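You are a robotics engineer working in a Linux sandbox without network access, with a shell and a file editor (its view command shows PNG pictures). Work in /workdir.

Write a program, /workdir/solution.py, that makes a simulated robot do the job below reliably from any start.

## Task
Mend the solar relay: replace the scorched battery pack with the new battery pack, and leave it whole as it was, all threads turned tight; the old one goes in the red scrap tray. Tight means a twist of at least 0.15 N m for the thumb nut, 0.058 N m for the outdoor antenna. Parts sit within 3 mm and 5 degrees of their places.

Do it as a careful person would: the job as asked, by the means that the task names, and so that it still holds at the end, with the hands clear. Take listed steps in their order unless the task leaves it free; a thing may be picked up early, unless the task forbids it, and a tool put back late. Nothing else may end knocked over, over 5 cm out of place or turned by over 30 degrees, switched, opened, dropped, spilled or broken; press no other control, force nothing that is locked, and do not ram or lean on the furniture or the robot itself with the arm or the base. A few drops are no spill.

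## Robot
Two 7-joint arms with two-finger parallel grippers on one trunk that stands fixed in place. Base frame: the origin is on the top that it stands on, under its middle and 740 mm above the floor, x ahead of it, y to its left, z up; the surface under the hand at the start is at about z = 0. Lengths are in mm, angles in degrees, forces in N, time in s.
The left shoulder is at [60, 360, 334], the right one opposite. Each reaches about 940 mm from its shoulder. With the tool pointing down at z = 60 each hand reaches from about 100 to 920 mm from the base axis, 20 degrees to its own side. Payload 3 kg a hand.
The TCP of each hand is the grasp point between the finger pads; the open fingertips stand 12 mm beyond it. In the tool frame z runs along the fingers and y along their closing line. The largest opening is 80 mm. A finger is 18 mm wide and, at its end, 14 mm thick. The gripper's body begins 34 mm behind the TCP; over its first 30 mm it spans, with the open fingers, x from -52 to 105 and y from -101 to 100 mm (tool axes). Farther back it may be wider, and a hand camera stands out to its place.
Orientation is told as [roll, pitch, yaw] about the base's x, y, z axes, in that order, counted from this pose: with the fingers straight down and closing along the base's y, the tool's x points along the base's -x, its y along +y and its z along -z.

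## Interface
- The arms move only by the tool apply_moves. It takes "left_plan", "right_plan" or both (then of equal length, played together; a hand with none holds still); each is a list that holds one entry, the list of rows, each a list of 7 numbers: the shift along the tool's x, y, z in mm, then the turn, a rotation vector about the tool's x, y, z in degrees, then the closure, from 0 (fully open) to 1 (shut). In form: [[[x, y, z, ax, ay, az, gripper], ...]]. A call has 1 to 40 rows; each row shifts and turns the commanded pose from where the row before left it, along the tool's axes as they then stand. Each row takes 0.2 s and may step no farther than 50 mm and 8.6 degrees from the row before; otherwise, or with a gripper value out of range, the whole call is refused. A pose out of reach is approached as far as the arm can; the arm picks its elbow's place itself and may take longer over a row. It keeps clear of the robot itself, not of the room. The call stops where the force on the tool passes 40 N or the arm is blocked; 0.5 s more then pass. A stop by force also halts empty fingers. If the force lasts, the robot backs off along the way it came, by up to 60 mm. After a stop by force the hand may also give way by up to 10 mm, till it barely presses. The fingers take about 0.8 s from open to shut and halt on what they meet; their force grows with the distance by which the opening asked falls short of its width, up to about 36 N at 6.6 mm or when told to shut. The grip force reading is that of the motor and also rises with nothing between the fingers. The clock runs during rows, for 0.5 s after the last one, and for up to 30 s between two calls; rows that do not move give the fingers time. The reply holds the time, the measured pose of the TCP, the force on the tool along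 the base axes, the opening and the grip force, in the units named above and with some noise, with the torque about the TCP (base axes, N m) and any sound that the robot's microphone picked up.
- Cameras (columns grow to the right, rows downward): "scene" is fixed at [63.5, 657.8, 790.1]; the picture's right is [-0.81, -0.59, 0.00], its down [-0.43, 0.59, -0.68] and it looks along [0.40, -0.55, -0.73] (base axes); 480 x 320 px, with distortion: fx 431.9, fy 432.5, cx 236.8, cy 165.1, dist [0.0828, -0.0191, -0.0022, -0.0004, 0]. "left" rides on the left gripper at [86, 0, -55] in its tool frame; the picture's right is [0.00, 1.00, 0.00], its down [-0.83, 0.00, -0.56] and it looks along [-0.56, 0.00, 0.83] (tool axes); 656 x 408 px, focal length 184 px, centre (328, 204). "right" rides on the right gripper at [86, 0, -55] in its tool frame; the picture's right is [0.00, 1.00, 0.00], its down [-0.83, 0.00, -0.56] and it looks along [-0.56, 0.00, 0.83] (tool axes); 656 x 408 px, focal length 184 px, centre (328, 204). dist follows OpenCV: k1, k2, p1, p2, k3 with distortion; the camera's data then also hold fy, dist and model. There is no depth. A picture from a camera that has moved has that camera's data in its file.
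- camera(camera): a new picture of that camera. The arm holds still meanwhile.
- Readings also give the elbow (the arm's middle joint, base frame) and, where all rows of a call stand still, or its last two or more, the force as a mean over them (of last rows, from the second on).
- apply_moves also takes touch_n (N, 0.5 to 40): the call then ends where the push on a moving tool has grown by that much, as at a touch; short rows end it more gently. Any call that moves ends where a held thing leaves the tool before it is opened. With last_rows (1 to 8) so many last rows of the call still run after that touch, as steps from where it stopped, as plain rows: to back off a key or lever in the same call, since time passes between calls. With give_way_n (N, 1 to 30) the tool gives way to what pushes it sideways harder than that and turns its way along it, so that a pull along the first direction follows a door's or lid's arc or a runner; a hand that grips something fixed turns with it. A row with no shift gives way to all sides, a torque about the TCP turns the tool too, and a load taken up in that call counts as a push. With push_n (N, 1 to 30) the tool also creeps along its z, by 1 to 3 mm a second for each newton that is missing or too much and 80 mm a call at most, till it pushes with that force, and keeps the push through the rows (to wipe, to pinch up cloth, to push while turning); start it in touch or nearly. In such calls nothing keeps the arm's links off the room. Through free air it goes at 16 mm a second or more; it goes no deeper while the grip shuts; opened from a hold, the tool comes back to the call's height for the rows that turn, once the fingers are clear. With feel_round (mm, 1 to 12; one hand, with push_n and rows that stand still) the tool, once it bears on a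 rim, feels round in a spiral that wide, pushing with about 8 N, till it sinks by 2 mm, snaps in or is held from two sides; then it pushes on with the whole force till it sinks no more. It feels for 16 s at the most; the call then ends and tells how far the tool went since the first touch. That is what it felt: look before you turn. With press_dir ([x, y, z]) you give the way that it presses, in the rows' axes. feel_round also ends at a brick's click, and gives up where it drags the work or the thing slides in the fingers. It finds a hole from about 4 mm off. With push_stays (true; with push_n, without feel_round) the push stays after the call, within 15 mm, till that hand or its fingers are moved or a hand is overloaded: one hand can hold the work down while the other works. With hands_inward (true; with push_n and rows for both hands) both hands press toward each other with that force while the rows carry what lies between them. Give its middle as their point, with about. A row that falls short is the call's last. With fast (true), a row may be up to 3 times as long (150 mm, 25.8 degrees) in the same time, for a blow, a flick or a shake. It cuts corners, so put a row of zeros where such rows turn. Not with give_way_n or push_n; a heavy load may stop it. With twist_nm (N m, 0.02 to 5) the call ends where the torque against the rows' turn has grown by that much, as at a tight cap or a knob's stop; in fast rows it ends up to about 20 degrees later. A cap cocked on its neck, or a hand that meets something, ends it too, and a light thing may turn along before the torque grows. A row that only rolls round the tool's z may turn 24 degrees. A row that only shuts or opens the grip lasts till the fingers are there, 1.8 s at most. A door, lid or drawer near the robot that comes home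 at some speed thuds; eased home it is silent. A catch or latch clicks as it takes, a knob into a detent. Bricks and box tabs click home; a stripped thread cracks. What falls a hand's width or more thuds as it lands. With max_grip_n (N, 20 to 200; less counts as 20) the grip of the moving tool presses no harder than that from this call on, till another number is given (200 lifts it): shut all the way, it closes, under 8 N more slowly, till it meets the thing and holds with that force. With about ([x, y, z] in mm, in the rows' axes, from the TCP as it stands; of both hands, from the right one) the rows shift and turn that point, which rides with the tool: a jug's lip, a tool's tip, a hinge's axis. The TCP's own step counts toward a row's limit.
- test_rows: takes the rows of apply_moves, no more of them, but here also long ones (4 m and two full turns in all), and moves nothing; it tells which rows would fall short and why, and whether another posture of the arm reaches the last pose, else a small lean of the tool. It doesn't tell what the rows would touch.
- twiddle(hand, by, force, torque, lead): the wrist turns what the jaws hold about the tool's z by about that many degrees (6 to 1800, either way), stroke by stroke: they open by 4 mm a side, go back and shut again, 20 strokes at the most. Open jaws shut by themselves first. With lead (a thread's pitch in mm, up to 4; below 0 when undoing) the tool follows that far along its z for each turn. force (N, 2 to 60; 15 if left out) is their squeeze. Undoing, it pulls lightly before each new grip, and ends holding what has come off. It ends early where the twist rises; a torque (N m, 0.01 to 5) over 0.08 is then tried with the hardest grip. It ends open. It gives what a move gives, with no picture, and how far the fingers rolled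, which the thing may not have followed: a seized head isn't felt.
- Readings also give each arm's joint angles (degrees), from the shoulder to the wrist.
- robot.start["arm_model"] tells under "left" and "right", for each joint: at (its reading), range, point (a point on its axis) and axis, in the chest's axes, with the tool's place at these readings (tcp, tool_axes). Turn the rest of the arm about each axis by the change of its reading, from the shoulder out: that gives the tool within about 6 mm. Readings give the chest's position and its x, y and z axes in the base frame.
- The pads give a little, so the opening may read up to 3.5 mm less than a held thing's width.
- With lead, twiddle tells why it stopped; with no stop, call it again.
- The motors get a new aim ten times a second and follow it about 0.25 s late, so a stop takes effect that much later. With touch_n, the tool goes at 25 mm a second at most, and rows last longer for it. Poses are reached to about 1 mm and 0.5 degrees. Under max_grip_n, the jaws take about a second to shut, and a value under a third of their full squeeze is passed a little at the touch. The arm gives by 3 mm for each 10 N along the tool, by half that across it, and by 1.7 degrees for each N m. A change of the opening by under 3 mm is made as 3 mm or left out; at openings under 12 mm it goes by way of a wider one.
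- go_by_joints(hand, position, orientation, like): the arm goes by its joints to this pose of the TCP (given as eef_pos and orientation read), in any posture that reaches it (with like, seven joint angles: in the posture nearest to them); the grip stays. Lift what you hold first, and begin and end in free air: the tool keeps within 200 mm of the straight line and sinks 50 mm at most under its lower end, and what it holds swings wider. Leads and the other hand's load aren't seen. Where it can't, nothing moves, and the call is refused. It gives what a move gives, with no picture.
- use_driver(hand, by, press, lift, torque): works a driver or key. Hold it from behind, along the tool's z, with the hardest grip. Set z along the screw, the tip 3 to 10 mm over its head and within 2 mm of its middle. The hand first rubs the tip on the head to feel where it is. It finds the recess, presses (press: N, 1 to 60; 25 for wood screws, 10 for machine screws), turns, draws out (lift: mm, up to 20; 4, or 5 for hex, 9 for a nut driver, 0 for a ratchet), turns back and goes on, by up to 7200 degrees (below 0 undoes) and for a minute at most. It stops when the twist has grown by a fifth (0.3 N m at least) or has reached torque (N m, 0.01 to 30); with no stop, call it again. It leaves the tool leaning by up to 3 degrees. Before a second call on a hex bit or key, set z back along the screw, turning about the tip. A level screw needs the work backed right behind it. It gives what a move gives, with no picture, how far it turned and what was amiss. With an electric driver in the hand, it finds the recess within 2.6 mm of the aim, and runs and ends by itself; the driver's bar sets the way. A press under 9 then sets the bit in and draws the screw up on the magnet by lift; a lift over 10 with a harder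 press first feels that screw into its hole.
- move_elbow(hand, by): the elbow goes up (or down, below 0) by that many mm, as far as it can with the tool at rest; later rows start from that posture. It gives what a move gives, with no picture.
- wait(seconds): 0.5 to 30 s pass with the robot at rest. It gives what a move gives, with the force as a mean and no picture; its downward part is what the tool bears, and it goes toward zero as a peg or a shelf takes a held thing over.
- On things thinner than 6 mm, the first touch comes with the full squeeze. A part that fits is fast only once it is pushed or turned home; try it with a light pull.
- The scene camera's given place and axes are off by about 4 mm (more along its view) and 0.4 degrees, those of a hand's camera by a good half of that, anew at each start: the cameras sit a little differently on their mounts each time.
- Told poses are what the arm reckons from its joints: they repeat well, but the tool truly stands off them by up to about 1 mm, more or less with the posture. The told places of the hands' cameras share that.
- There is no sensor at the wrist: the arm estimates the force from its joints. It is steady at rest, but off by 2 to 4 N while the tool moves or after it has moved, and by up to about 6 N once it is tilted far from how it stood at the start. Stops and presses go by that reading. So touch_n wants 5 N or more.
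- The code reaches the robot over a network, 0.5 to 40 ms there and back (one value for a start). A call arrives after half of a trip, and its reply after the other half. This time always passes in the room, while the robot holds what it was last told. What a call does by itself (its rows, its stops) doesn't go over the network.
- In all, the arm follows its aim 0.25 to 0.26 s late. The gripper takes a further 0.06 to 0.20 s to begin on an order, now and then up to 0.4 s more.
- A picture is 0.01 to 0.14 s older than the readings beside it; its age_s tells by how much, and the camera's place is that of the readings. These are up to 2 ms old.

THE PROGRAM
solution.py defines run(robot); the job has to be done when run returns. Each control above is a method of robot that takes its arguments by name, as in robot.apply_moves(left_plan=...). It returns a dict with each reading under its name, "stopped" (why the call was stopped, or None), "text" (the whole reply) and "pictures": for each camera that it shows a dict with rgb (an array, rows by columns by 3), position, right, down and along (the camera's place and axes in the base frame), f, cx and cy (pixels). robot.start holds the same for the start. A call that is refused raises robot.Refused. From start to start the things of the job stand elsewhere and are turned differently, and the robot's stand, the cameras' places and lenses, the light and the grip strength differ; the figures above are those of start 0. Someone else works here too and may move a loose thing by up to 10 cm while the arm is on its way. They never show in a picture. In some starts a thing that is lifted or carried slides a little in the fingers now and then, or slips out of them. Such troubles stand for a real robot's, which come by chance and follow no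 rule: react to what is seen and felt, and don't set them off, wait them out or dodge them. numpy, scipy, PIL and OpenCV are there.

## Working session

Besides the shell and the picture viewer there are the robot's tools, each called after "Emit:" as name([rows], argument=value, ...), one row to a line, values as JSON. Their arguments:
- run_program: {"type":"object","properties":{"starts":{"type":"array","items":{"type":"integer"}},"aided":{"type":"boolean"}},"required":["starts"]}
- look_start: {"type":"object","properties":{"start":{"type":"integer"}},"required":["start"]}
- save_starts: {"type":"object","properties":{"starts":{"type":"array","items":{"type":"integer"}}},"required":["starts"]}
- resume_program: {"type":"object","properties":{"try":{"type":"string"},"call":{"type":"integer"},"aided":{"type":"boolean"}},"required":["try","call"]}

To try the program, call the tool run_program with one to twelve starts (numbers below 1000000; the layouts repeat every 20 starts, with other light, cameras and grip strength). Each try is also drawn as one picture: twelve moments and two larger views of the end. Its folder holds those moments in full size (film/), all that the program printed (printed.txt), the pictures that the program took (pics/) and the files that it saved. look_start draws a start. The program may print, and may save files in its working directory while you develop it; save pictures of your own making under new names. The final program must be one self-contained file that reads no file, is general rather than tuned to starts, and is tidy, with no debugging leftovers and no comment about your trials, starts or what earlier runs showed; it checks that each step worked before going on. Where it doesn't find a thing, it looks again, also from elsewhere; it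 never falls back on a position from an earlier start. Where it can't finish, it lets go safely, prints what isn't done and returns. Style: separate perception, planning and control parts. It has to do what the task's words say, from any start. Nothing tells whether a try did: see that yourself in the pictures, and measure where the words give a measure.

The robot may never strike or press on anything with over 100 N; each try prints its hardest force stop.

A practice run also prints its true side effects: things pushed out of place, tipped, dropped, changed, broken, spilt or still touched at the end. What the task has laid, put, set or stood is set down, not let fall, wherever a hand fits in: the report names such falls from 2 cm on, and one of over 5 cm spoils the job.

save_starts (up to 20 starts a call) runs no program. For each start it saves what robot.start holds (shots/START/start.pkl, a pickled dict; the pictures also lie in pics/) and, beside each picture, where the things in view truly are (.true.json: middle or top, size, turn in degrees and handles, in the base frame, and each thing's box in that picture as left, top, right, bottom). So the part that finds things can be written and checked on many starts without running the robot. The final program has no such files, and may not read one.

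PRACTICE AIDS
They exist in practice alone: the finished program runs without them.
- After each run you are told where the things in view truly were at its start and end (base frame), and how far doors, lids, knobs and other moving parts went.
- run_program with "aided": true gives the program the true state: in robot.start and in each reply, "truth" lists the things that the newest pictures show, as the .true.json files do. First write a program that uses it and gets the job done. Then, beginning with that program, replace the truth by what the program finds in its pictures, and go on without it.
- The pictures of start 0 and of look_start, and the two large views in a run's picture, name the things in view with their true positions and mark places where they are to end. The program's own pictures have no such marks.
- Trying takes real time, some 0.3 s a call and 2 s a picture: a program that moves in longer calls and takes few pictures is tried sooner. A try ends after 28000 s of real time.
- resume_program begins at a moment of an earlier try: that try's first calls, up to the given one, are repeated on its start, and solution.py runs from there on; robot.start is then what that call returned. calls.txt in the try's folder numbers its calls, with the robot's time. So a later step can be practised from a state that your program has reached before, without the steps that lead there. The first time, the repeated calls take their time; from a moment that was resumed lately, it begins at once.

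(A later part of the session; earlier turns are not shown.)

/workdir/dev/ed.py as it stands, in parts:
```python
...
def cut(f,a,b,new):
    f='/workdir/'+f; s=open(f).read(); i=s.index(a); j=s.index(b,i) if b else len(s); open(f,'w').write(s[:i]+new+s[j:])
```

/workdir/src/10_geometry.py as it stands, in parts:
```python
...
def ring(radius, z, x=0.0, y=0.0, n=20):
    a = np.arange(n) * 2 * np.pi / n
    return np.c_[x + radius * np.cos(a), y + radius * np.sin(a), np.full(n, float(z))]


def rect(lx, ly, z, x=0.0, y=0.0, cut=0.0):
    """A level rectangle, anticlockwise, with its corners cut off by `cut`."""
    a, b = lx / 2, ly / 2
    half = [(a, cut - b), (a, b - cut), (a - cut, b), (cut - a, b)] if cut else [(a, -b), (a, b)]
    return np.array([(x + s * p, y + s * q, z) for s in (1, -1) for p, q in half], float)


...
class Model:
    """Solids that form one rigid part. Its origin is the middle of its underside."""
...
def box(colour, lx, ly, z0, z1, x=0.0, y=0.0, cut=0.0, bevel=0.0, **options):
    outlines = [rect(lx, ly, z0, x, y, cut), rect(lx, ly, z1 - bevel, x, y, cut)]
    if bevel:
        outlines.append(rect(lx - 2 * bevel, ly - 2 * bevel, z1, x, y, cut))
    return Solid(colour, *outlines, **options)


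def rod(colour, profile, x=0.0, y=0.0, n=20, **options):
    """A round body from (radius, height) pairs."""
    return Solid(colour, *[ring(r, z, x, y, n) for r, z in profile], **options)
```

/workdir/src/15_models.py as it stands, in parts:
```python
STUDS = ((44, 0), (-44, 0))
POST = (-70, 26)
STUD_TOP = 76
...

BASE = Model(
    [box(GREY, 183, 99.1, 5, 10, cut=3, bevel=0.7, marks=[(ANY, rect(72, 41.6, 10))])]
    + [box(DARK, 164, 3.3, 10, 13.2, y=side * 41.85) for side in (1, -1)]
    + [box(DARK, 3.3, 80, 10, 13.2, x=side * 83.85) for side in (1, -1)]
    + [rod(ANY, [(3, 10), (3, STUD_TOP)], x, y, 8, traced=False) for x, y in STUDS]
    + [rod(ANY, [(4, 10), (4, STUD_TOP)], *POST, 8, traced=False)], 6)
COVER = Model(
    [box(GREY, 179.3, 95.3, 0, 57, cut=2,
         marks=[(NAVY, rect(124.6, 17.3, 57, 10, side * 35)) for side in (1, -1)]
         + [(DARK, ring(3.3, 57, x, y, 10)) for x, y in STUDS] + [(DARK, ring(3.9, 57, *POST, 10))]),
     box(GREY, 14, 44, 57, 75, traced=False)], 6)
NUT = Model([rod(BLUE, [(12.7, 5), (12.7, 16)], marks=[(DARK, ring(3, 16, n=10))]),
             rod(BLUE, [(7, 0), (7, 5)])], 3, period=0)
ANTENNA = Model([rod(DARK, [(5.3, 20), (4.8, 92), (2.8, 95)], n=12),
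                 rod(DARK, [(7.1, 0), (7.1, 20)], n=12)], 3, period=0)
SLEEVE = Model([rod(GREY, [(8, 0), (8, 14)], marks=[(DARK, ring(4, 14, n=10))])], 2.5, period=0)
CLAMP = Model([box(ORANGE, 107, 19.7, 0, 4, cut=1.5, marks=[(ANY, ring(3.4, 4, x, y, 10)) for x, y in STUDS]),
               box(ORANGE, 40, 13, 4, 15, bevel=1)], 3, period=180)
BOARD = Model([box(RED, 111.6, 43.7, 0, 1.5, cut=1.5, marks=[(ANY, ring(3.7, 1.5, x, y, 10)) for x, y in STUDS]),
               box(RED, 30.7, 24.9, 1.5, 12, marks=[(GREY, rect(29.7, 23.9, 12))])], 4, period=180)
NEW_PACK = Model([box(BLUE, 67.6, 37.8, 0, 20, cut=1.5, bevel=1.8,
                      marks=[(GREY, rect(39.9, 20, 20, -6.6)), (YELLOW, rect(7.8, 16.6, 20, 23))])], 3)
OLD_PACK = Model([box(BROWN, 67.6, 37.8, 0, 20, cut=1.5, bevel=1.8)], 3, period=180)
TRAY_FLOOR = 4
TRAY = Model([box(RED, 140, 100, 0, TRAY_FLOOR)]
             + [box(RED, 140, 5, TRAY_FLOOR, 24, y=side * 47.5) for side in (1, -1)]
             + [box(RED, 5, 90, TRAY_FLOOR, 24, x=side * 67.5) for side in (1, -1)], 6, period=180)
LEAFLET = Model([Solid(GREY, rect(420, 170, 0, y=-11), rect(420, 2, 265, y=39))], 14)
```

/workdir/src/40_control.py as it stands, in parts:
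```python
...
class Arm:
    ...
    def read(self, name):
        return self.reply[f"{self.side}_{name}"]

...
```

```bash
cd /workdir && cat dev/wrap.py && cat dev/ed.py && cat dev/vis.py && cat dev/plan.py && ls runs | tail -20 && cat dev/ba.py
```

```text
# ---- development only ----
import pickle as _pk, time as _tm
_LOG = open('log.txt', 'w')
def log(*a):
    print(*[np.round(x, 1).tolist() if isinstance(x, np.ndarray) else round(float(x), 2) if isinstance(x, (float, np.floating)) else x for x in a], file=_LOG); _LOG.flush()
_NAMES = {'relay': 'relay base', 'cover': 'solar cover', 'tray': 'red scrap tray', 'new pack': 'new batt', 'old pack': 'scorched', 'board': 'board', 'sleeve': 'sleeve', 'clamp': 'clamp', 'thumb nut': 'thumb nut', 'antenna': 'antenna'}
_HALF = {'relay': 38, 'cover': 37.5, 'tray': 12, 'new pack': 10, 'old pack': 10, 'board': 6, 'sleeve': 7, 'clamp': 7.5, 'thumb nut': 8, 'antenna': 48}
def report(tag, name, fit, thing):
    c = fit.pose @ (0, 0, _HALF[name]); out = []
    ts = [t for t in PROXY.truth or [] if _NAMES[name] in t['name'] and 'centre' in t]
    if ts:
        t = min(ts, key=lambda t: np.linalg.norm(c - t['centre']))
        out = ['ERR', c - t['centre'], round(wrap(fit.pose.yaw - t['yaw'], thing.model.period), 1) if thing.model.period else '-', 'tilt', t['tilt']]
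    log('  ', tag, name, 'q', fit.quality, 'e', fit.edges, 'n', fit.count, 'moved', fit.pose.t - thing.pose.t, round(fit.move.yaw, 1), 'tilt', round(fit.pose.tilt, 1), *out)
def snapshot(job, view):
    s = job.scene
    PROXY.pics[-1].update(mount=(view.mount.error.R, view.mount.error.t), base=(s.base.pose.R, s.base.pose.t), tray=(s.tray.pose.R, s.tray.pose.t), leaflet=s.leaflet and (s.leaflet.pose.R, s.leaflet.pose.t), parts=[(p.where, p.pose.R, p.pose.t) for p in s.parts])
    _pk.dump(PROXY.pics, open('pics.pkl', 'wb'))
class _Proxy:
    def __init__(s, r):
        s.r = r; s.start = r.start; s.Refused = r.Refused; s.n = 0; s.last = r.start; s.truth = r.start.get('truth', []); s.pics = []
    def __getattr__(s, name):
        f = getattr(s.r, name)
        def call(**k):
            rep = f(**k); s.n += 1
            if 'truth' in rep: s.truth = rep['truth']
            if name == 'camera':
                h = k['camera']; p = rep['pictures'][h]
                s.pics.append(dict(n=s.n, side=h, position=list(p['position']), truth=rep.get('truth'), pos=s.last.get(h+'_eef_pos'), ori=s.last.get(h+'_orientation'), w=s.last.get(h+'_grip_width')))
                log(f'#{s.n} pic {len(s.pics) - 1}')
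            elif name != 'test_rows':
                s.last = rep
                h = k.get('hand') or ('left' if 'left_plan' in k else 'right' if 'right_plan' in k else getattr(s, 'h', 'right')); s.h = h
                ex = [x[:200].replace("the force on the tool changed by as much as was asked; the commanded pose now lies on the row's line, as far along as the tool got", 'TOUCH') for x in rep['text'].split('\n') if not x.startswith(('clock', 'left_', 'right_', 'chest', 'left joints', 'right joints'))]
                log(f'#{s.n}', name[:2], h[0], rep['clock'], *rep[h+'_eef_pos'], '|', *rep[h+'_orientation'], 'F', *rep.get(h+'_mean force', rep[h+'_contact_force']), 'T', rep[h+'_wrist_torque'][2], 'w', rep[h+'_grip_width'], 'J', round(rep[h+'_joint angles'][6]), *[f'{a[:5]}={b}' for a, b in k.items() if 'plan' not in a and a != 'hand'], *ex)
            return rep
        return call
_run = run
def run(robot):
    global PROXY
    PROXY = _Proxy(robot)
    try:
        _run(PROXY)
    except Exception:
        import traceback; log(traceback.format_exc()); raise
def sub(f,a,b,n=1):
    f='/workdir/'+f; s=open(f).read(); assert a in s,(f,a); assert n==0 or s.count(a)==n,(f,a,s.count(a)); open(f,'w').write(s.replace(a,b))
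def cut(f,a,b,new):
    f='/workdir/'+f; s=open(f).read(); i=s.index(a); j=s.index(b,i) if b else len(s); open(f,'w').write(s[:i]+new+s[j:])
import json,glob,sys,os
import numpy as np, cv2
G=globals()
for f in sorted(glob.glob('/workdir/src/*.py')): exec(open(f).read(),G)
def log(*a): print(*a)
def report(tag,name,fit,thing): print(tag,name,f'q{fit.quality:.2f} e{fit.edges:.2f} a{fit.area:.2f} n{fit.count}',fit.pose.t-thing.pose.t,round(fit.pose.tilt,1))
def load(path,mount,w,tcp=None):
    p=json.load(open(path[:-4]+'.json')); p['rgb']=cv2.imread(path)[...,::-1]
    R=np.column_stack([p['right'],p['down'],p['along']]); v=View(p,mount,tcp if tcp is not None else (Pose(R,p['position'])@CAMERA_IN_TOOL.inverse()).t,w); v.name=os.path.basename(path); return v
def draw(v,things,others=(),s=3,pad=15,crop=True,hand=False):
    im=cv2.resize((np.clip(v.image,0,1)*255).astype(np.uint8),None,fx=s,fy=s,interpolation=cv2.INTER_CUBIC)
    pts,pix,nr,col=outline(v,things,others)
    if hand:
        g=np.mgrid[0:656:3,0:408:3].reshape(2,-1).T.astype(float); c=v.cast(g,[])[1]
        for q in g[c==HAND]: cv2.circle(im,tuple(((q+.5)*s).astype(int)),1,(255,0,255),-1)
    if len(pix):
        off,conf=trace(v,pix,nr,col,2.5)
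        for q,o,c in zip(pix,off,conf):
            cv2.circle(im,tuple(np.rint(((q+.5)*s-.5)*16).astype(int)),18,(0,255,0) if abs(o)<.9 and c>.25 else (255,0,255) if c>.25 else (0,255,255),-1,cv2.LINE_AA,4)
    if crop:
        c=np.clip(v.project(np.vstack([t.pose@t.model.corners for t in things])),0,v.size-1)
        lo=np.maximum(c.min(0)-pad,0).astype(int)*s; hi=(c.max(0)+pad).astype(int)*s
        im=im[lo[1]:hi[1],lo[0]:hi[0]]
    return np.ascontiguousarray(im[::-1,::-1])
def sheet(ims,out='/workdir/pics/m.png',W=1400,H=None):
    if H: ims=[cv2.resize(i,None,fx=min(H/i.shape[0],W/i.shape[1]),fy=min(H/i.shape[0],W/i.shape[1]),interpolation=cv2.INTER_AREA) for i in ims]
    x=y=h=0; pl=[]
    for i in ims:
        if x+i.shape[1]>W and x: x=0; y+=h; h=0
        pl.append((x,y)); x+=i.shape[1]+3; h=max(h,i.shape[0]+3)
    S=np.zeros((y+h,max(a+i.shape[1] for (a,b),i in zip(pl,ims)),3),np.uint8)
    for (a,b),i in zip(pl,ims): S[b:b+i.shape[0],a:a+i.shape[1]]=i
    cv2.imwrite(out,S[...,::-1])
def ortho(v,pose,z,lx,ly,s=6):
    X,Y=np.meshgrid(np.arange(-lx*s/2,lx*s/2)/s,-np.arange(-ly*s/2,ly*s/2)/s)
    px=v.project(pose@np.stack([X,Y,np.full(X.shape,z)],-1)).astype(np.float32)
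    im=(np.clip(cv2.remap(v.image,px,None,cv2.INTER_CUBIC),0,1)*255).astype(np.uint8)
    for k in range(-int(lx/20)*10,int(lx/2)+1,10):
        for j in range(-int(ly/20)*10,int(ly/2)+1,10): cv2.circle(im,(int(lx*s/2+k*s),int(ly*s/2-j*s)),3 if k==0 or j==0 else 1,(0,255,0),-1)
    return im

import pickle,time
np.set_printoptions(precision=1,suppress=True)
F=Pose.flat
def runviews(d,mounts=None):
    mounts=mounts or {'left':Mount(),'right':Mount()}
    P=pickle.load(open(d+'/pics.pkl','rb')); fs=sorted(f for f in glob.glob(d+'/pics/*.png') if not os.path.basename(f).startswith('000'))
    vs=[]
    for p,f in zip(P,fs):
        v=load(f,mounts[p['side']],p['w'],p['pos']); v.truth=p['truth']; v.side=p['side']; v.n=p['n']; vs.append(v)
    return vs
def state(d,i):
    """view i of a run with the believed scene before it was used"""
    P=pickle.load(open(d+'/pics.pkl','rb')); fs=sorted(f for f in glob.glob(d+'/pics/*.png') if not os.path.basename(f).startswith('000'))
    fs.sort(key=lambda f:int(os.path.basename(f).split('_')[0])); p=P[i]; m=Mount(); m.error=Pose(*p['mount']); m.known=True
    v=load(fs[i],m,p['w'],p['pos']); v.truth=p['truth']; sc=Scene()
    sc.base.pose=Pose(*p['base']); sc.tray.pose=Pose(*p['tray']); sc.leaflet=p['leaflet'] and Thing('leaflet',LEAFLET,Pose(*p['leaflet']))
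    for q,(w,R,t) in zip(sc.parts,p['parts']): q.where=w; q.pose=Pose(R,t)
    return v,sc
def held_views(d):
    P=pickle.load(open(d+'/pics.pkl','rb'))
    return [(i,[w for w,_,_ in p['parts']].index('hand')) for i,p in enumerate(P) if 'parts' in p and 'hand' in [w for w,_,_ in p['parts']]]
import json,glob,time,sys
for f in sorted(glob.glob('src/*.py')): exec(open(f).read())
def log(*a): pass
np.set_printoptions(precision=0,suppress=True)
EXTRA={(2,'red scrap tray'):(330,-200,-90),(18,'red scrap tray'):(330,-200,-90),(19,'new battery pack'):(147,80,-10)}
def layout(s):
    tr={}
    for c in ('scene','left','right'):
        for t in json.load(open(f'shots/{s}/pics/000_{c}.true.json'))['things']:
            if 'centre' in t: tr[t['name']]=(*t['centre'][:2],t['yaw'])
    P=lambda n:(lambda v:Pose.flat(v[0],v[1],0,v[2]))(tr.get(n) or EXTRA[s,n])
    sc=Scene(); sc.leaflet=Thing('leaflet',LEAFLET,P('leaflet')); sc.tray.pose=P('red scrap tray'); sc.new_pack.pose=P('new battery pack'); sc.place_relay(P('relay base'))
    sc.wood=(Heights(sc.things()).raster==0)&(CELLS[...,1]>-430)&(CELLS[...,0]>0)
    return sc
class A:
    def __init__(s,side): s.reach=Reach(side); s.side=side; s.stance=s.reach.rest
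if __name__=='__main__':
  ims=[]
  for s in range(20):
    sc=layout(s); j=Job.__new__(Job); j.scene=sc; j.arms=[A('left'),A('right')]; j.choose_arms(); j.arm=j.main
    out=f'{s} {j.main.side}'; t0=time.time()
    seq=[(p,'table') for p in sc.parts[:-2]]+[(sc.old_pack,'tray')]+[(p,'relay') for p in [sc.new_pack]+sc.parts[:-2][::-1]]
    for p,g in seq:
        for k in range(3):
            if p.where==g: break
            m=Planner(sc,p).next_move(g,j.main.reach,j.helper.reach,j.main.stance)
            if m is None: out+=f' NONE({p.name},{g})'; break
            if p.turns and p.where=='relay': sw=j.sweep(p,m.pick[0]); out+=f' sw{sw[1]-sw[0]:.0f}'
            if m.goal!=g or m.reach is not j.main.reach: out+=f" [{p.name}>{m.goal} {'main' if m.reach is j.main.reach else 'helper'}]"
            elif g=='table': out+=f' {np.linalg.norm(m.target.t-sc.base.pose.t):.0f}'
            p.pose,p.where=m.target,m.goal
        if p is sc.old_pack:
            h=Heights(sc.things()).raster; im=cv2.applyColorMap(np.uint8(np.clip(np.sqrt(h)*16,0,255)),cv2.COLORMAP_JET)[20:215,50:310][::-1,::-1]; ims.append(cv2.putText(im.copy(),str(s),(5,190),0,.6,(255,255,255),2))
    print(out,f'{time.time()-t0:.1f}s',flush=True)
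  cv2.imwrite('pics/m.png',np.vstack([np.hstack(ims[i:i+5]) for i in range(0,20,5)]))
019_start21
019_start42
021_start1
021_start10
021_start12
021_start16
021_start19
021_start3
021_start5
021_start7
021_start8
021_start9
022_start0
023_start1
023_start15
023_start7
024_start1
024_start15
024_start7
025_start1
exec(open('dev/vis.py').read())
import sys
def m_base(lx,ly,b,rx,ry,rw,rh,rl):
    return Model([box(GREY,lx,ly,5,10,cut=3,bevel=b,marks=[(ANY,rect(72,41.6,10))])]+[box(DARK,rl,rw,10,rh,y=s*ry) for s in (1,-1)]+[box(DARK,rw,80,10,rh,x=s*rx) for s in (1,-1)]+[rod(ANY,[(3,10),(3,76)],x,y,8,traced=False) for x,y in STUDS]+[rod(ANY,[(4,10),(4,76)],*POST,8,traced=False)],6)
def m_cover(lx,ly,b,px,py,ox,oy,h1,h2):
    return Model([box(GREY,lx,ly,0,57,cut=2,bevel=b,marks=[(NAVY,rect(px,py,57,ox,s*oy)) for s in (1,-1)]+[(DARK,ring(h1,57,x,y,10)) for x,y in STUDS]+[(DARK,ring(h2,57,*POST,10))]),box(GREY,14,44,57,75,traced=False)],6)
def m_nut(r,z0,b,rh,r2): return Model([rod(BLUE,[(r,z0),(r,16-b),(r-b,16)],marks=[(DARK,ring(rh,16,n=10))]),rod(BLUE,[(r2,0),(r2,z0)])],3,period=0)
def m_ant(r0,h0,r1,r2,h2,r3,h3): return Model([rod(DARK,[(r1,h0),(r2,h2),(r3,h3)],n=12),rod(DARK,[(r0,0),(r0,h0)],n=12)],3,period=0)
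def m_sleeve(r,b): return Model([rod(GREY,[(r-b,0),(r,b),(r,14-b),(r-b,14)],marks=[(ANY,ring(4,14,n=10))])],2.5,period=0)
def m_clamp(lx,ly,bx,by,b): return Model([box(ORANGE,lx,ly,0,4,cut=1.5,marks=[(ANY,ring(3.4,4,x,y,10)) for x,y in STUDS]),box(ORANGE,bx,by,4,15,bevel=b)],3,period=180)
def m_board(lx,ly,t,cx,cy,h,mx,my): return Model([box(RED,lx,ly,0,t,cut=1.5,marks=[(ANY,ring(3.7,t,x,y,10)) for x,y in STUDS]),box(RED,cx,cy,t,h,marks=[(GREY,rect(mx,my,h))])],4,period=180)
def m_new(lx,ly,b,gx,gy,go,yx,yy,yo): return Model([box(BLUE,lx,ly,0,20,cut=1.5,bevel=b,marks=[(GREY,rect(gx,gy,20,go)),(YELLOW,rect(yx,yy,20,yo))])],3)
def m_old(lx,ly,b): return Model([box(BROWN,lx,ly,0,20,cut=1.5,bevel=b)],3,period=180)
def m_tray(lx,ly,h): return Model([box(RED,lx,ly,0,h,cut=3)],6,period=180)
SP={BASE:(m_base,[183,99.1,.7,83.85,41.85,3.3,13.2,164]),COVER:(m_cover,[179.6,95.6,.5,124.6,17.3,10,35,3.3,3.9]),NUT:(m_nut,[12.8,4.5,.5,3.3,6.5]),ANTENNA:(m_ant,[7.3,24,5.4,4.95,92.8,3.3,95.5]),SLEEVE:(m_sleeve,[8,.3]),CLAMP:(m_clamp,[107,19.7,40,13,1]),BOARD:(m_board,[111.6,43.7,1.5,30.7,24.9,12,29.7,23.9]),NEW_PACK:(m_new,[67.6,37.8,1.8,39.9,20,-6.6,7.8,16.6,23]),OLD_PACK:(m_old,[67.6,37.8,1.8]),TRAY:(m_tray,[139.3,99.1,24])}
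runs=sys.argv[1:]
par={k:np.array(v[1],float) for k,v in SP.items()}; off={};n=0
for k in par: off[k]=n; n+=len(par[k])
obs=[]; mounts=[]; groups=[]
for r,d in enumerate(runs):
    N=len(pickle.load(open(d+'/pics.pkl','rb'))); St=[state(d,i) for i in range(4,N)]; side=pickle.load(open(d+'/pics.pkl','rb'))
    m=St[-1][0].mount; mounts.append(m); last={}
    for j,(v,sc) in enumerate(St):
        if side[j+4]['side']!=side[-1]['side']: continue
        v.mount=m; hand=[p for p in sc.parts if p.where=='hand']
        for key,body in [('relay',sc.relay())]+[(i,[p]) for i,p in enumerate(sc.parts) if p.where=='table']+[('tray',[sc.tray])]:
            c=body[0].centre; dist=np.linalg.norm(v.camera.t-c)
            if dist>(420 if j<4 else 230) or not v.contains(v.project(c),10): continue
            f=fit_pose(body,[v],sc.things(*body))
            if f.quality<.4: continue
            g=last.get(key)
            if g is None or (key=='relay' and j>=4) or np.linalg.norm(groups[g].t-f.pose.t)>2.5: groups.append(f.pose); g=last[key]=len(groups)-1
            obs.append((r,v,g,[(t.model,body[0].pose.inverse()@t.pose) for t in body],sc.things(*body)))
print(len(obs),len(groups)); m0=[m.vector() for m in mounts]
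NP=n+6*len(runs)+3*len(groups)
for it in range(5):
    M={k:SP[k][0](*par[k]) for k in par}; D={}
    for k in par:
        D[k]=[]
        for j in range(len(par[k])):
            for e in (1e-4,-1e-4):
                q=par[k].copy(); q[j]+=e; M2=SP[k][0](*q)
                if len(M2.points)==len(M[k].points): break
            D[k].append((M2.points-M[k].points)/e)
    H=np.zeros((NP,NP)); G=np.zeros(NP); res={k:[] for k in par}
    for r,v,g,body,oth in obs:
        T=[Thing('x',M[k],groups[g]@rel) for k,rel in body]
        for (k,_),t in zip(body,T):
            pts,pix,nr,col=outline(v,[t],[x for x in T if x is not t]+oth)
            if not len(pts): continue
            o,conf=trace(v,pix,nr,col,3); S=sensitivity(v,pts,nr,groups[g].t)
            idx=np.argmin((((t.pose.inverse()@pts)[:,None]-M[k].points)**2).sum(-1),1)
            J=np.c_[np.stack([((dp[idx]@t.pose.R.T)*S[:,:3]).sum(1) for dp in D[k]],1),S[:,6:],S[:,[0,1,5]]]
            ix=np.r_[off[k]+np.arange(len(par[k])),n+6*r+np.arange(6),n+6*len(runs)+3*g+np.arange(3)]
            w=conf/(1+(o/(1.5 if it<2 else .8))**2)**2/.6**2
            H[np.ix_(ix,ix)]+=J.T*w@J; G[ix]+=J.T@(w*o); res[k]+=list((abs(o)<.9)&(conf>.25))
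    lam=np.r_[np.full(n,2.),np.tile(1/MOUNT_SPREAD**2,len(runs)),np.full(3*len(groups),.1)]
    pr=np.r_[np.concatenate([par[k]-SP[k][1] for k in par]),np.concatenate([m.vector() for m in mounts]),np.zeros(3*len(groups))]
    x=np.linalg.solve(H+np.diag(lam),G-lam*pr)
    for k in par: par[k]=par[k]+x[off[k]:off[k]+len(par[k])]; par[k][(par[k]<.05)&(np.array(SP[k][1])>0)]=.05
    for r,m in enumerate(mounts): u=m.vector()+x[n+6*r:n+6*r+6]; m.error=Pose(turn(u[3:]),u[:3])
    for g in range(len(groups)): u=x[n+6*len(runs)+3*g:][:3]; p=groups[g]; groups[g]=F(p.t[0]+u[0],p.t[1]+u[1],p.t[2],p.yaw+u[2])
    print(it,[round(float(np.mean(res[k])),2) if res[k] else None for k in par],flush=True)
for k in par: print(SP[k][0].__name__,np.round(par[k],2).tolist())
for m,a in zip(mounts,m0): print(np.round(m.vector()-a,2).tolist())
```

View /workdir/start0/pics/000_scene.png

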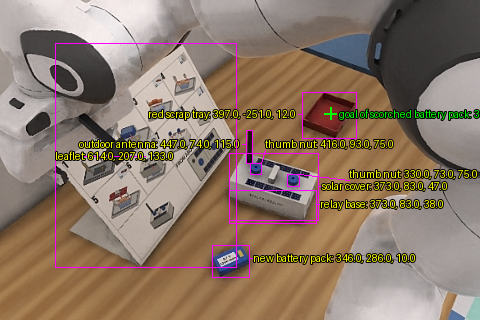

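```bash
cd /workdir && cat > /tmp/e1.py <<'EOF'
exec(open('dev/ed.py').read())
cut('src/15_models.py','BASE = Model(','LEAFLET = ','''BASE = Model(
    [box(GREY, 184.3, 100, 5, 10, cut=3, bevel=0.7, marks=[(ANY, rect(72, 41.6, 10))])]
    + [box(DARK, 164.3, 3.4, 10, 13.35, y=side * 42.3) for side in (1, -1)]
    + [box(DARK, 3.4, 80, 10, 13.35, x=side * 84.4) for side in (1, -1)]
    + [rod(ANY, [(3, 10), (3, STUD_TOP)], x, y, 8, traced=False) for x, y in STUDS]
    + [rod(ANY, [(4, 10), (4, STUD_TOP)], *POST, 8, traced=False)], 6)
COVER = Model(
    [box(GREY, 180.3, 96, 0, 57, cut=2, bevel=0.4,
         marks=[(NAVY, rect(125.1, 17.6, 57, 10.1, side * 35.1)) for side in (1, -1)]
         + [(DARK, ring(3.6, 57, x, y, 10)) for x, y in STUDS] + [(DARK, ring(4.15, 57, *POST, 10))]),
     box(GREY, 14, 44, 57, 75, traced=False)], 6)
NUT = Model([rod(BLUE, [(12.9, 4.8), (12.9, 15.45), (12.35, 16)], marks=[(DARK, ring(3.3, 16, n=10))]),
             rod(BLUE, [(7.2, 0), (7.2, 4.8)])], 3, period=0)
ANTENNA = Model([rod(DARK, [(5.4, 24.2), (4.93, 92.8), (2.9, 96)], n=12),
                 rod(DARK, [(7.3, 0), (7.3, 24.2)], n=12)], 3, period=0)
SLEEVE = Model([rod(GREY, [(8, 0), (8, 14)], marks=[(ANY, ring(4, 14, n=10))])], 2.5, period=0)
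CLAMP = Model([box(ORANGE, 107.4, 20, 0, 4, cut=1.5, marks=[(ANY, ring(3.4, 4, x, y, 10)) for x, y in STUDS]),
               box(ORANGE, 39.1, 13, 4, 15, bevel=0.4)], 3, period=180)
BOARD = Model([box(RED, 111.5, 43.9, 0, 1.6, cut=1.5, marks=[(ANY, ring(3.7, 1.6, x, y, 10)) for x, y in STUDS]),
               box(RED, 30.5, 23.9, 1.6, 12.25, marks=[(GREY, rect(30.3, 23.7, 12.25))])], 4, period=180)
NEW_PACK = Model([box(BLUE, 67.9, 37.8, 0, 20, cut=1.5, bevel=1.7,
                      marks=[(GREY, rect(39.3, 20, 20, -7)), (YELLOW, rect(7.7, 16.6, 20, 22.6))])], 3)
OLD_PACK = Model([box(BROWN, 67.6, 37.3, 0, 20, cut=1.5, bevel=1.9)], 3, period=180)
TRAY_FLOOR = 4
TRAY = Model([box(RED, 139.3, 99.5, 0, TRAY_FLOOR, cut=3)]
             + [box(RED, 135, 3.3, TRAY_FLOOR, 23.6, y=side * 48.1) for side in (1, -1)]
             + [box(RED, 3.3, 95, TRAY_FLOOR, 23.6, x=side * 68) for side in (1, -1)], 6, period=180)
''')
EOF
python3 /tmp/e1.py; grep -v '^#' runs/024_start7/log.txt | head -60; grep -n '^#' runs/024_start7/log.txt | tail -22 | cut -c1-260
```

```text
survey [0.82, 0.49] [0.9, -0.8, -2.2, -0.1, 0.1, 0.1]
survey tray [0.55, 0.54, 0.33, 0.32, 0.07]
survey new pack [0.6, 0.34, 0.33, 0.09, 0.0]
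calibrate 0.86 [0.9, -2.8, 1.0, -0.2, 0.1, 0.0]
===== antenna table
   follow cover q 0.85 e 0.92 n 340 moved [7.8, 5.5, -0.0] 6.7 tilt 0.0 ERR [-0.4, 0.7, 0.5] -0.1 tilt 0
   follow cover q 0.69 e 0.76 n 324 moved [0.1, 0.1, -0.0] 0.0 tilt 0.0 ERR [-0.3, 0.8, 0.5] -0.1 tilt 0
   follow cover q 0.74 e 0.81 n 276 moved [0.0, -0.1, -0.0] -0.3 tilt 0.0 ERR [-0.2, 0.7, 0.5] -0.4 tilt 0
   flat cover q 0.56 e 0.72 n 170 moved [-0.3, -0.2, -0.1] 0.4 tilt 0.5 ERR [-0.3, 0.8, 0.4] 0.0 tilt 0
   held antenna q 0.87 e 0.93 n 42 moved [0.4, 2.5, 2.9] 0.0 tilt 1.9 ERR [0.2, 1.5, 2.8] - tilt 0
   in hand [2.5, -0.2, 68.1] [-0.1, -0.0, -2.0]
   touch True 3.12
   follow antenna q 0.89 e 0.97 n 64 moved [-1.1, -4.0, 0.0] 6.0 tilt 0.0 ERR [-1.1, 0.0, 0.0] - tilt 0
===== thumb nut table
   follow cover q 0.83 e 0.91 n 222 moved [0.1, -0.3, -0.0] 0.2 tilt 0.0 ERR [-0.2, 0.4, 0.5] -0.2 tilt 0
   follow cover q 0.66 e 0.76 n 152 moved [-0.1, 0.5, -0.0] 0.0 tilt 0.0 ERR [-0.2, 0.9, 0.5] -0.2 tilt 0
   follow cover q 0.54 e 0.6 n 162 moved [-0.1, -0.7, -0.0] 0.0 tilt 0.0 ERR [-0.3, 0.2, 0.5] -0.2 tilt 0
   flat cover q 0.59 e 0.66 n 201 moved [0.5, -0.2, -0.2] 0.2 tilt 0.6 ERR [-0.2, 0.1, 0.3] -0.0 tilt 0
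TROUBLE the left arm cannot get where it should
97:#80 ap l 147.2 257.7 -172.5 86.3 | -0.1 0.2 27.4 F -3.0 2.1 0.4 T -0.02 w 24.5 J 85
98:#81 ap l 148.1 257.7 -172.4 85.3 | -0.1 0.2 27.4 F -2.0 0.89 -1.24 T 0.05 w 32.5 J 85
99:#82 ap l 151.2 257.7 -171.8 86.1 | -0.1 0.0 103.1 F -0.4 0.3 -1.7 T 0.0 w 32.5 J -166
100:#83 ap l 152.1 258.5 -172.6 86.1 | -0.2 0.0 103.6 F -0.29 -0.35 -1.19 T -0.04 w 24.0 J -166
101:#84 ap l 155.2 258.1 -172.2 86.9 | 0.1 0.0 27.7 F -1.4 1.8 2.6 T 0.01 w 24.0 J 86
102:#85 ap l 156.1 258.2 -172.2 85.8 | 0.0 0.0 27.7 F -0.36 1.12 0.38 T 0.08 w 32.0 J 86
103:#86 ap l 159.2 258.0 -172.3 85.9 | -0.1 -0.1 102.9 F 0.4 0.4 -1.7 T 0.03 w 32.0 J -166
104:#87 ap l 160.1 258.4 -172.3 85.8 | -0.1 -0.1 103.5 F 0.91 -0.3 -1.74 T -0.01 w 24.5 J -166
105:#88 ap l 163.2 258.1 -172.3 87.1 | -0.2 0.0 27.8 F -0.2 -0.3 -0.2 T 0.09 w 24.5 J 86
106:#89 ap l 164.4 258.1 -172.3 87.0 | -0.2 0.1 27.3 F -0.62 -0.18 -0.35 T 0.11 w 32.5 J 86
107:#90 ap l 167.5 257.7 -172.7 87.6 | 0.0 0.2 102.9 F -0.2 -0.2 -1.8 T 0.02 w 32.5 J -167
108:#91 ap l 168.4 258.4 -172.2 87.4 | 0.1 0.2 103.4 F 0.74 -0.23 -1.65 T -0.07 w 24.1 J -167
109:#92 ap l 171.5 258.3 -172.4 88.1 | -0.2 0.0 27.7 F 0.0 0.4 -1.5 T 0.04 w 24.0 J 87
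110:#93 ap l 172.4 258.4 -172.4 88.0 | -0.2 0.0 27.6 F 0.12 0.23 -1.8 T 0.08 w 32.0 J 86
111:#94 ap l 175.5 258.0 -172.4 88.0 | -0.1 -0.1 102.9 F -1.8 0.0 -1.9 T 0.08 w 32.0 J -167
112:#95 ap l 176.6 258.0 -172.2 87.9 | -0.1 0.0 103.5 F -1.82 -0.07 -1.35 T 0.1 w 24.5 J -166
113:#96 ap l 178.1 258.0 -172.4 88.1 | 0.0 0.0 -148.6 F -0.6 -0.2 -1.4 T -0.01 w 24.5 J -70
114:#97 ap l 179.4 258.2 -172.3 94.3 | 0.0 -0.1 -148.7 F -1.3 1.3 -1.5 T -0.05 w 24.5 J -71
115:#98 pic 17
117:#99 ap l 180.4 258.0 -172.0 102.2 | -0.1 -0.1 -148.6 F -0.7 -0.3 -3.0 T 0.03 w 24.5 J -71
118:#100 ap l 185.8 158.9 -108.6 449.9 | 0.0 -0.1 -27.9 F -0.6 0.1 -1.4 T -0.04 w 24.5 J 51 left hand out of reach, approached as far as the arm can: row 24 (row 24: the arm would meet the other arm; short by 13.0 mm and 0.0 degrees)
119:#101 ap l 189.4 159.1 -109.9 12.8 | 0.3 0.1 -28.1 F -1.2 1.3 1.4 T 0.07 w 24.5 J 29 stops so far: 1, the hardest at 68 N stopped in row 12 (left hand): the force on the tool passed its limit at 68 N (the readings are from after the stop); the commanded pos
```

```bash
cd /workdir && cat dev/s3.py | tail -40; cut -c1-300 runs/025_start1/log.txt | head -40; grep -v '^#' runs/024_start1/log.txt | cut -c1-170 | tail -50
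```

```text
def run(robot):
    a=Arm(robot,'right'); a.opening=0
    def tz():
        a.look(); log('   T',[(t['centre'],t['tilt'],t['foot_top_z']) for t in PROXY.truth if 'new batt' in t['name']])
    tz()
    for f in (12,16,20,25,30):
        a.play([a.stance]*8,push_n=f); a._take_measured(a.stance[3]); tz()
    a.grip(54); a.rise(100); tz()
#1 pic 0
   T [([225.0, 111.0, 21.0], 0, [11.0, 32.0])]
#2 ap r 395.3 225.7 111.3 35.1 | -0.2 -0.4 64.2 F -1.1 -3.1 10.28 T 0.03 w 37.4 J 29 push_=12
#3 pic 1
   T [([226.0, 111.0, 21.0], 0, [11.0, 31.0])]
#4 ap r 397.5 225.7 111.3 35.0 | -0.2 -0.5 64.2 F -1.72 -4.85 14.74 T 0.03 w 37.4 J 29 push_=16
#5 pic 2
   T [([226.0, 111.0, 21.0], 0, [11.0, 31.0])]
#6 ap r 399.7 225.9 111.0 34.1 | -0.2 -0.5 64.2 F -2.59 -5.93 18.05 T 0.1 w 37.4 J 29 push_=20 heard: snap
#7 pic 3
   T [([226.0, 111.0, 20.0], 0, [10.0, 30.0])]
#8 ap r 401.9 225.9 111.0 34.1 | -0.2 -0.5 64.2 F -3.43 -7.87 23.67 T 0.11 w 37.4 J 29 push_=25
#9 pic 4
   T [([226.0, 111.0, 20.0], 0, [10.0, 30.0])]
#10 ap r 404.1 225.9 111.0 34.1 | -0.2 -0.6 64.2 F -3.98 -9.84 28.73 T 0.11 w 37.4 J 29 push_=30
#11 pic 5
   T [([226.0, 111.0, 20.0], 0, [10.0, 30.0])]
#12 ap r 405.9 225.4 110.6 34.0 | -0.2 -0.7 64.2 F -1.04 0.23 1.68 T 0.02 w 53.5 J 29
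#13 ap r 407.5 225.8 110.8 89.3 | -0.2 -0.7 64.2 F -2.6 1.0 1.2 T -0.18 w 53.5 J 23
Traceback (most recent call last):
  File "solution.py", line 1210, in run
    _run(PROXY)
    ~~~~^^^^^^^
  File "solution.py", line 1165, in run
    a.grip(54); a.rise(100); tz()
                ~~~~~~^^^^^
  File "solution.py", line 1110, in rise
    self.move(changed(self.stance, z=z), step)
    ~~~~~~~~~^^^^^^^^^^^^^^^^^^^^^^^^^^^^^^^^^
  File "solution.py", line 1106, in move
    self.travel(between(self.stance, goal, step))
    ~~~~~~~~~~~^^^^^^^^^^^^^^^^^^^^^^^^^^^^^^^^^^
  File "solution.py", line 1103, in travel
    raise Trouble(f"the {self.side} arm cannot get where it should")
<run_path>.Trouble: the right arm cannot get where it should

   follow clamp q 0.87 e 0.89 n 108 moved [-0.4, 0.9, 0.0] -0.2 tilt 0.0 ERR [0.6, -1.1, -0.5] -0.2 tilt 0
===== old pack tray
   follow relay q 0.81 e 0.92 n 323 moved [0.1, -0.0, 0.0] 0.0 tilt 0.0 ERR [0.0, -0.5, 0.0] 0.3 tilt 0
   follow relay q 0.63 e 0.69 n 240 moved [0.1, -0.0, -0.0] -0.0 tilt 0.0 ERR [0.1, -0.5, -0.0] 0.3 tilt 0
   held old pack q 0.61 e 0.91 n 56 moved [0.0, -0.2, -0.9] -0.0 tilt 0.4 ERR [-0.4, -0.1, -1.4] 0.3 tilt 0
   in hand [0.2, -0.1, 24.3] [-179.9, -0.2, -0.5]
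  weak tray 0.35
   follow tray q 0.6 e 0.62 n 53 moved [1.8, 4.2, 0.0] -11.5 tilt 0.0 ERR [1.5, 4.6, 0.0] 0.5 tilt 0
   touch True -0.78
   follow old pack q 0.52 e 0.85 n 84 moved [-0.3, 0.2, -0.0] 0.2 tilt 0.0 ERR [0.2, -0.2, -0.0] -0.3 tilt 0
===== new pack relay
  other way 0.43
   follow new pack q 0.75 e 0.91 n 142 moved [0.1, -0.2, -0.0] 0.0 tilt 0.0 ERR [0.6, -0.3, -0.0] -0.4 tilt 0
  other way 0.37
   follow new pack q 0.65 e 0.81 n 142 moved [-0.3, -0.3, -0.0] 0.1 tilt 0.0 ERR [0.3, -0.5, -0.0] -0.3 tilt 0
   held new pack q 0.86 e 0.95 n 114 moved [-0.1, -0.5, -1.3] 0.2 tilt 0.9 ERR [-0.3, -0.3, -0.8] -0.2 tilt 0
   in hand [0.5, -0.1, 24.7] [179.9, 0.0, -0.6]
   follow relay q 0.85 e 0.88 n 214 moved [-0.4, -0.3, 0.0] -0.0 tilt 0.0 ERR [-0.3, 0.2, 0.0] 0.3 tilt 0
   touch True 0.62 [-0.2, 0.6, 0.6]
   follow relay q 0.88 e 0.95 n 402 moved [0.0, 0.4, 0.0] -0.0 tilt 0.0 ERR [-0.3, -0.4, 0.0] 0.3 tilt 0
   seated new pack q 0.88 e 0.98 n 133 moved [-0.2, 0.9, -0.1] 0.1 tilt 1.1 ERR [-0.3, 0.4, -1.2] 0.5 tilt 0
===== clamp relay
   follow clamp q 0.87 e 0.89 n 108 moved [0.1, 0.0, -0.0] -0.0 tilt 0.0 ERR [0.7, -1.1, -0.5] -0.3 tilt 0
   follow clamp q 0.76 e 0.81 n 108 moved [-0.0, 0.0, -0.0] 0.1 tilt 0.0 ERR [0.7, -1.0, -0.5] -0.2 tilt 0
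   held clamp q 0.82 e 0.86 n 64 moved [0.1, -0.1, -0.0] 0.1 tilt 0.3 ERR [-0.8, -0.5, -0.4] 0.4 tilt 0
   in hand [0.1, -0.1, 17.3] [-180.0, 0.0, -0.3]
   follow relay q 0.82 e 0.91 n 279 moved [0.1, -0.1, 0.0] -0.0 tilt 0.0 ERR [-0.2, -0.6, 0.0] 0.3 tilt 0
   touch True 1.09 [-0.0, 0.3, 1.1]
   follow relay q 0.85 e 0.9 n 410 moved [0.1, 0.4, 0.0] 0.1 tilt 0.0 ERR [-0.1, -0.2, 0.0] 0.4 tilt 0
   seated clamp q 0.78 e 0.86 n 99 moved [-0.2, 0.0, 2.1] -0.0 tilt 0.5 ERR [-0.3, -0.1, 0.6] 0.3 tilt 0
===== sleeve relay
   follow sleeve q 0.82 e 0.91 n 35 moved [0.2, 0.5, 0.0] -9.5 tilt 0.0 ERR [-0.1, -0.3, 0.0] - tilt 0
   follow sleeve q 0.74 e 0.86 n 42 moved [-0.7, -1.1, -0.0] -5.6 tilt 0.0 ERR [-0.8, -1.4, -0.0] - tilt 0
   held sleeve q 0.81 e 0.94 n 16 moved [-0.5, -1.2, 0.6] -0.0 tilt 5.0 ERR [-0.7, -1.5, 1.2] - tilt 0
   in hand [1.3, -0.1, 13.9] [-0.0, 0.4, 5.1]
   follow relay q 0.86 e 0.92 n 408 moved [0.2, 0.0, 0.0] -0.0 tilt 0.0 ERR [0.0, -0.2, 0.0] 0.3 tilt 0
   touch True 40.63 [-0.3, -0.3, 40.6]
   held sleeve q 0.81 e 0.94 n 16 moved [-0.0, -0.1, 0.3] 0.1 tilt 0.7 ERR [-0.7, -1.7, 1.2] - tilt 5
   in hand [1.4, -0.1, 13.6] [0.0, 0.8, 5.9]
   follow relay q 0.89 e 0.95 n 419 moved [-0.1, -0.1, 0.0] 0.0 tilt 0.0 ERR [-0.1, -0.3, 0.0] 0.3 tilt 0
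   touch True 41.1 [-0.3, -0.1, 41.1]
   held sleeve q 0.86 e 1.0 n 16 moved [-0.1, -0.1, 0.1] 0.0 tilt 0.3 ERR [-1.0, -2.5, 1.9] - tilt 6
   in hand [1.5, -0.1, 13.5] [-0.0, 1.1, 6.1]
   follow relay q 0.85 e 0.94 n 429 moved [-0.3, -0.1, 0.0] -0.0 tilt 0.0 ERR [-0.3, -0.4, 0.0] 0.3 tilt 0
   touch True 42.23 [-0.0, 0.6, 42.2]
   held sleeve q 0.86 e 1.0 n 16 moved [-0.0, -0.0, -0.0] 0.0 tilt 0.5 ERR [-0.6, -1.6, 1.6] - tilt 6
   in hand [1.5, -0.0, 13.5] [0.1, 1.3, 5.9]
   follow relay q 0.88 e 0.95 n 434 moved [0.3, 0.1, 0.0] 0.0 tilt 0.0 ERR [-0.1, -0.4, 0.0] 0.3 tilt 0
   touch True 40.88 [-0.7, -0.5, 40.9]
TROUBLE the sleeve does not go in
```

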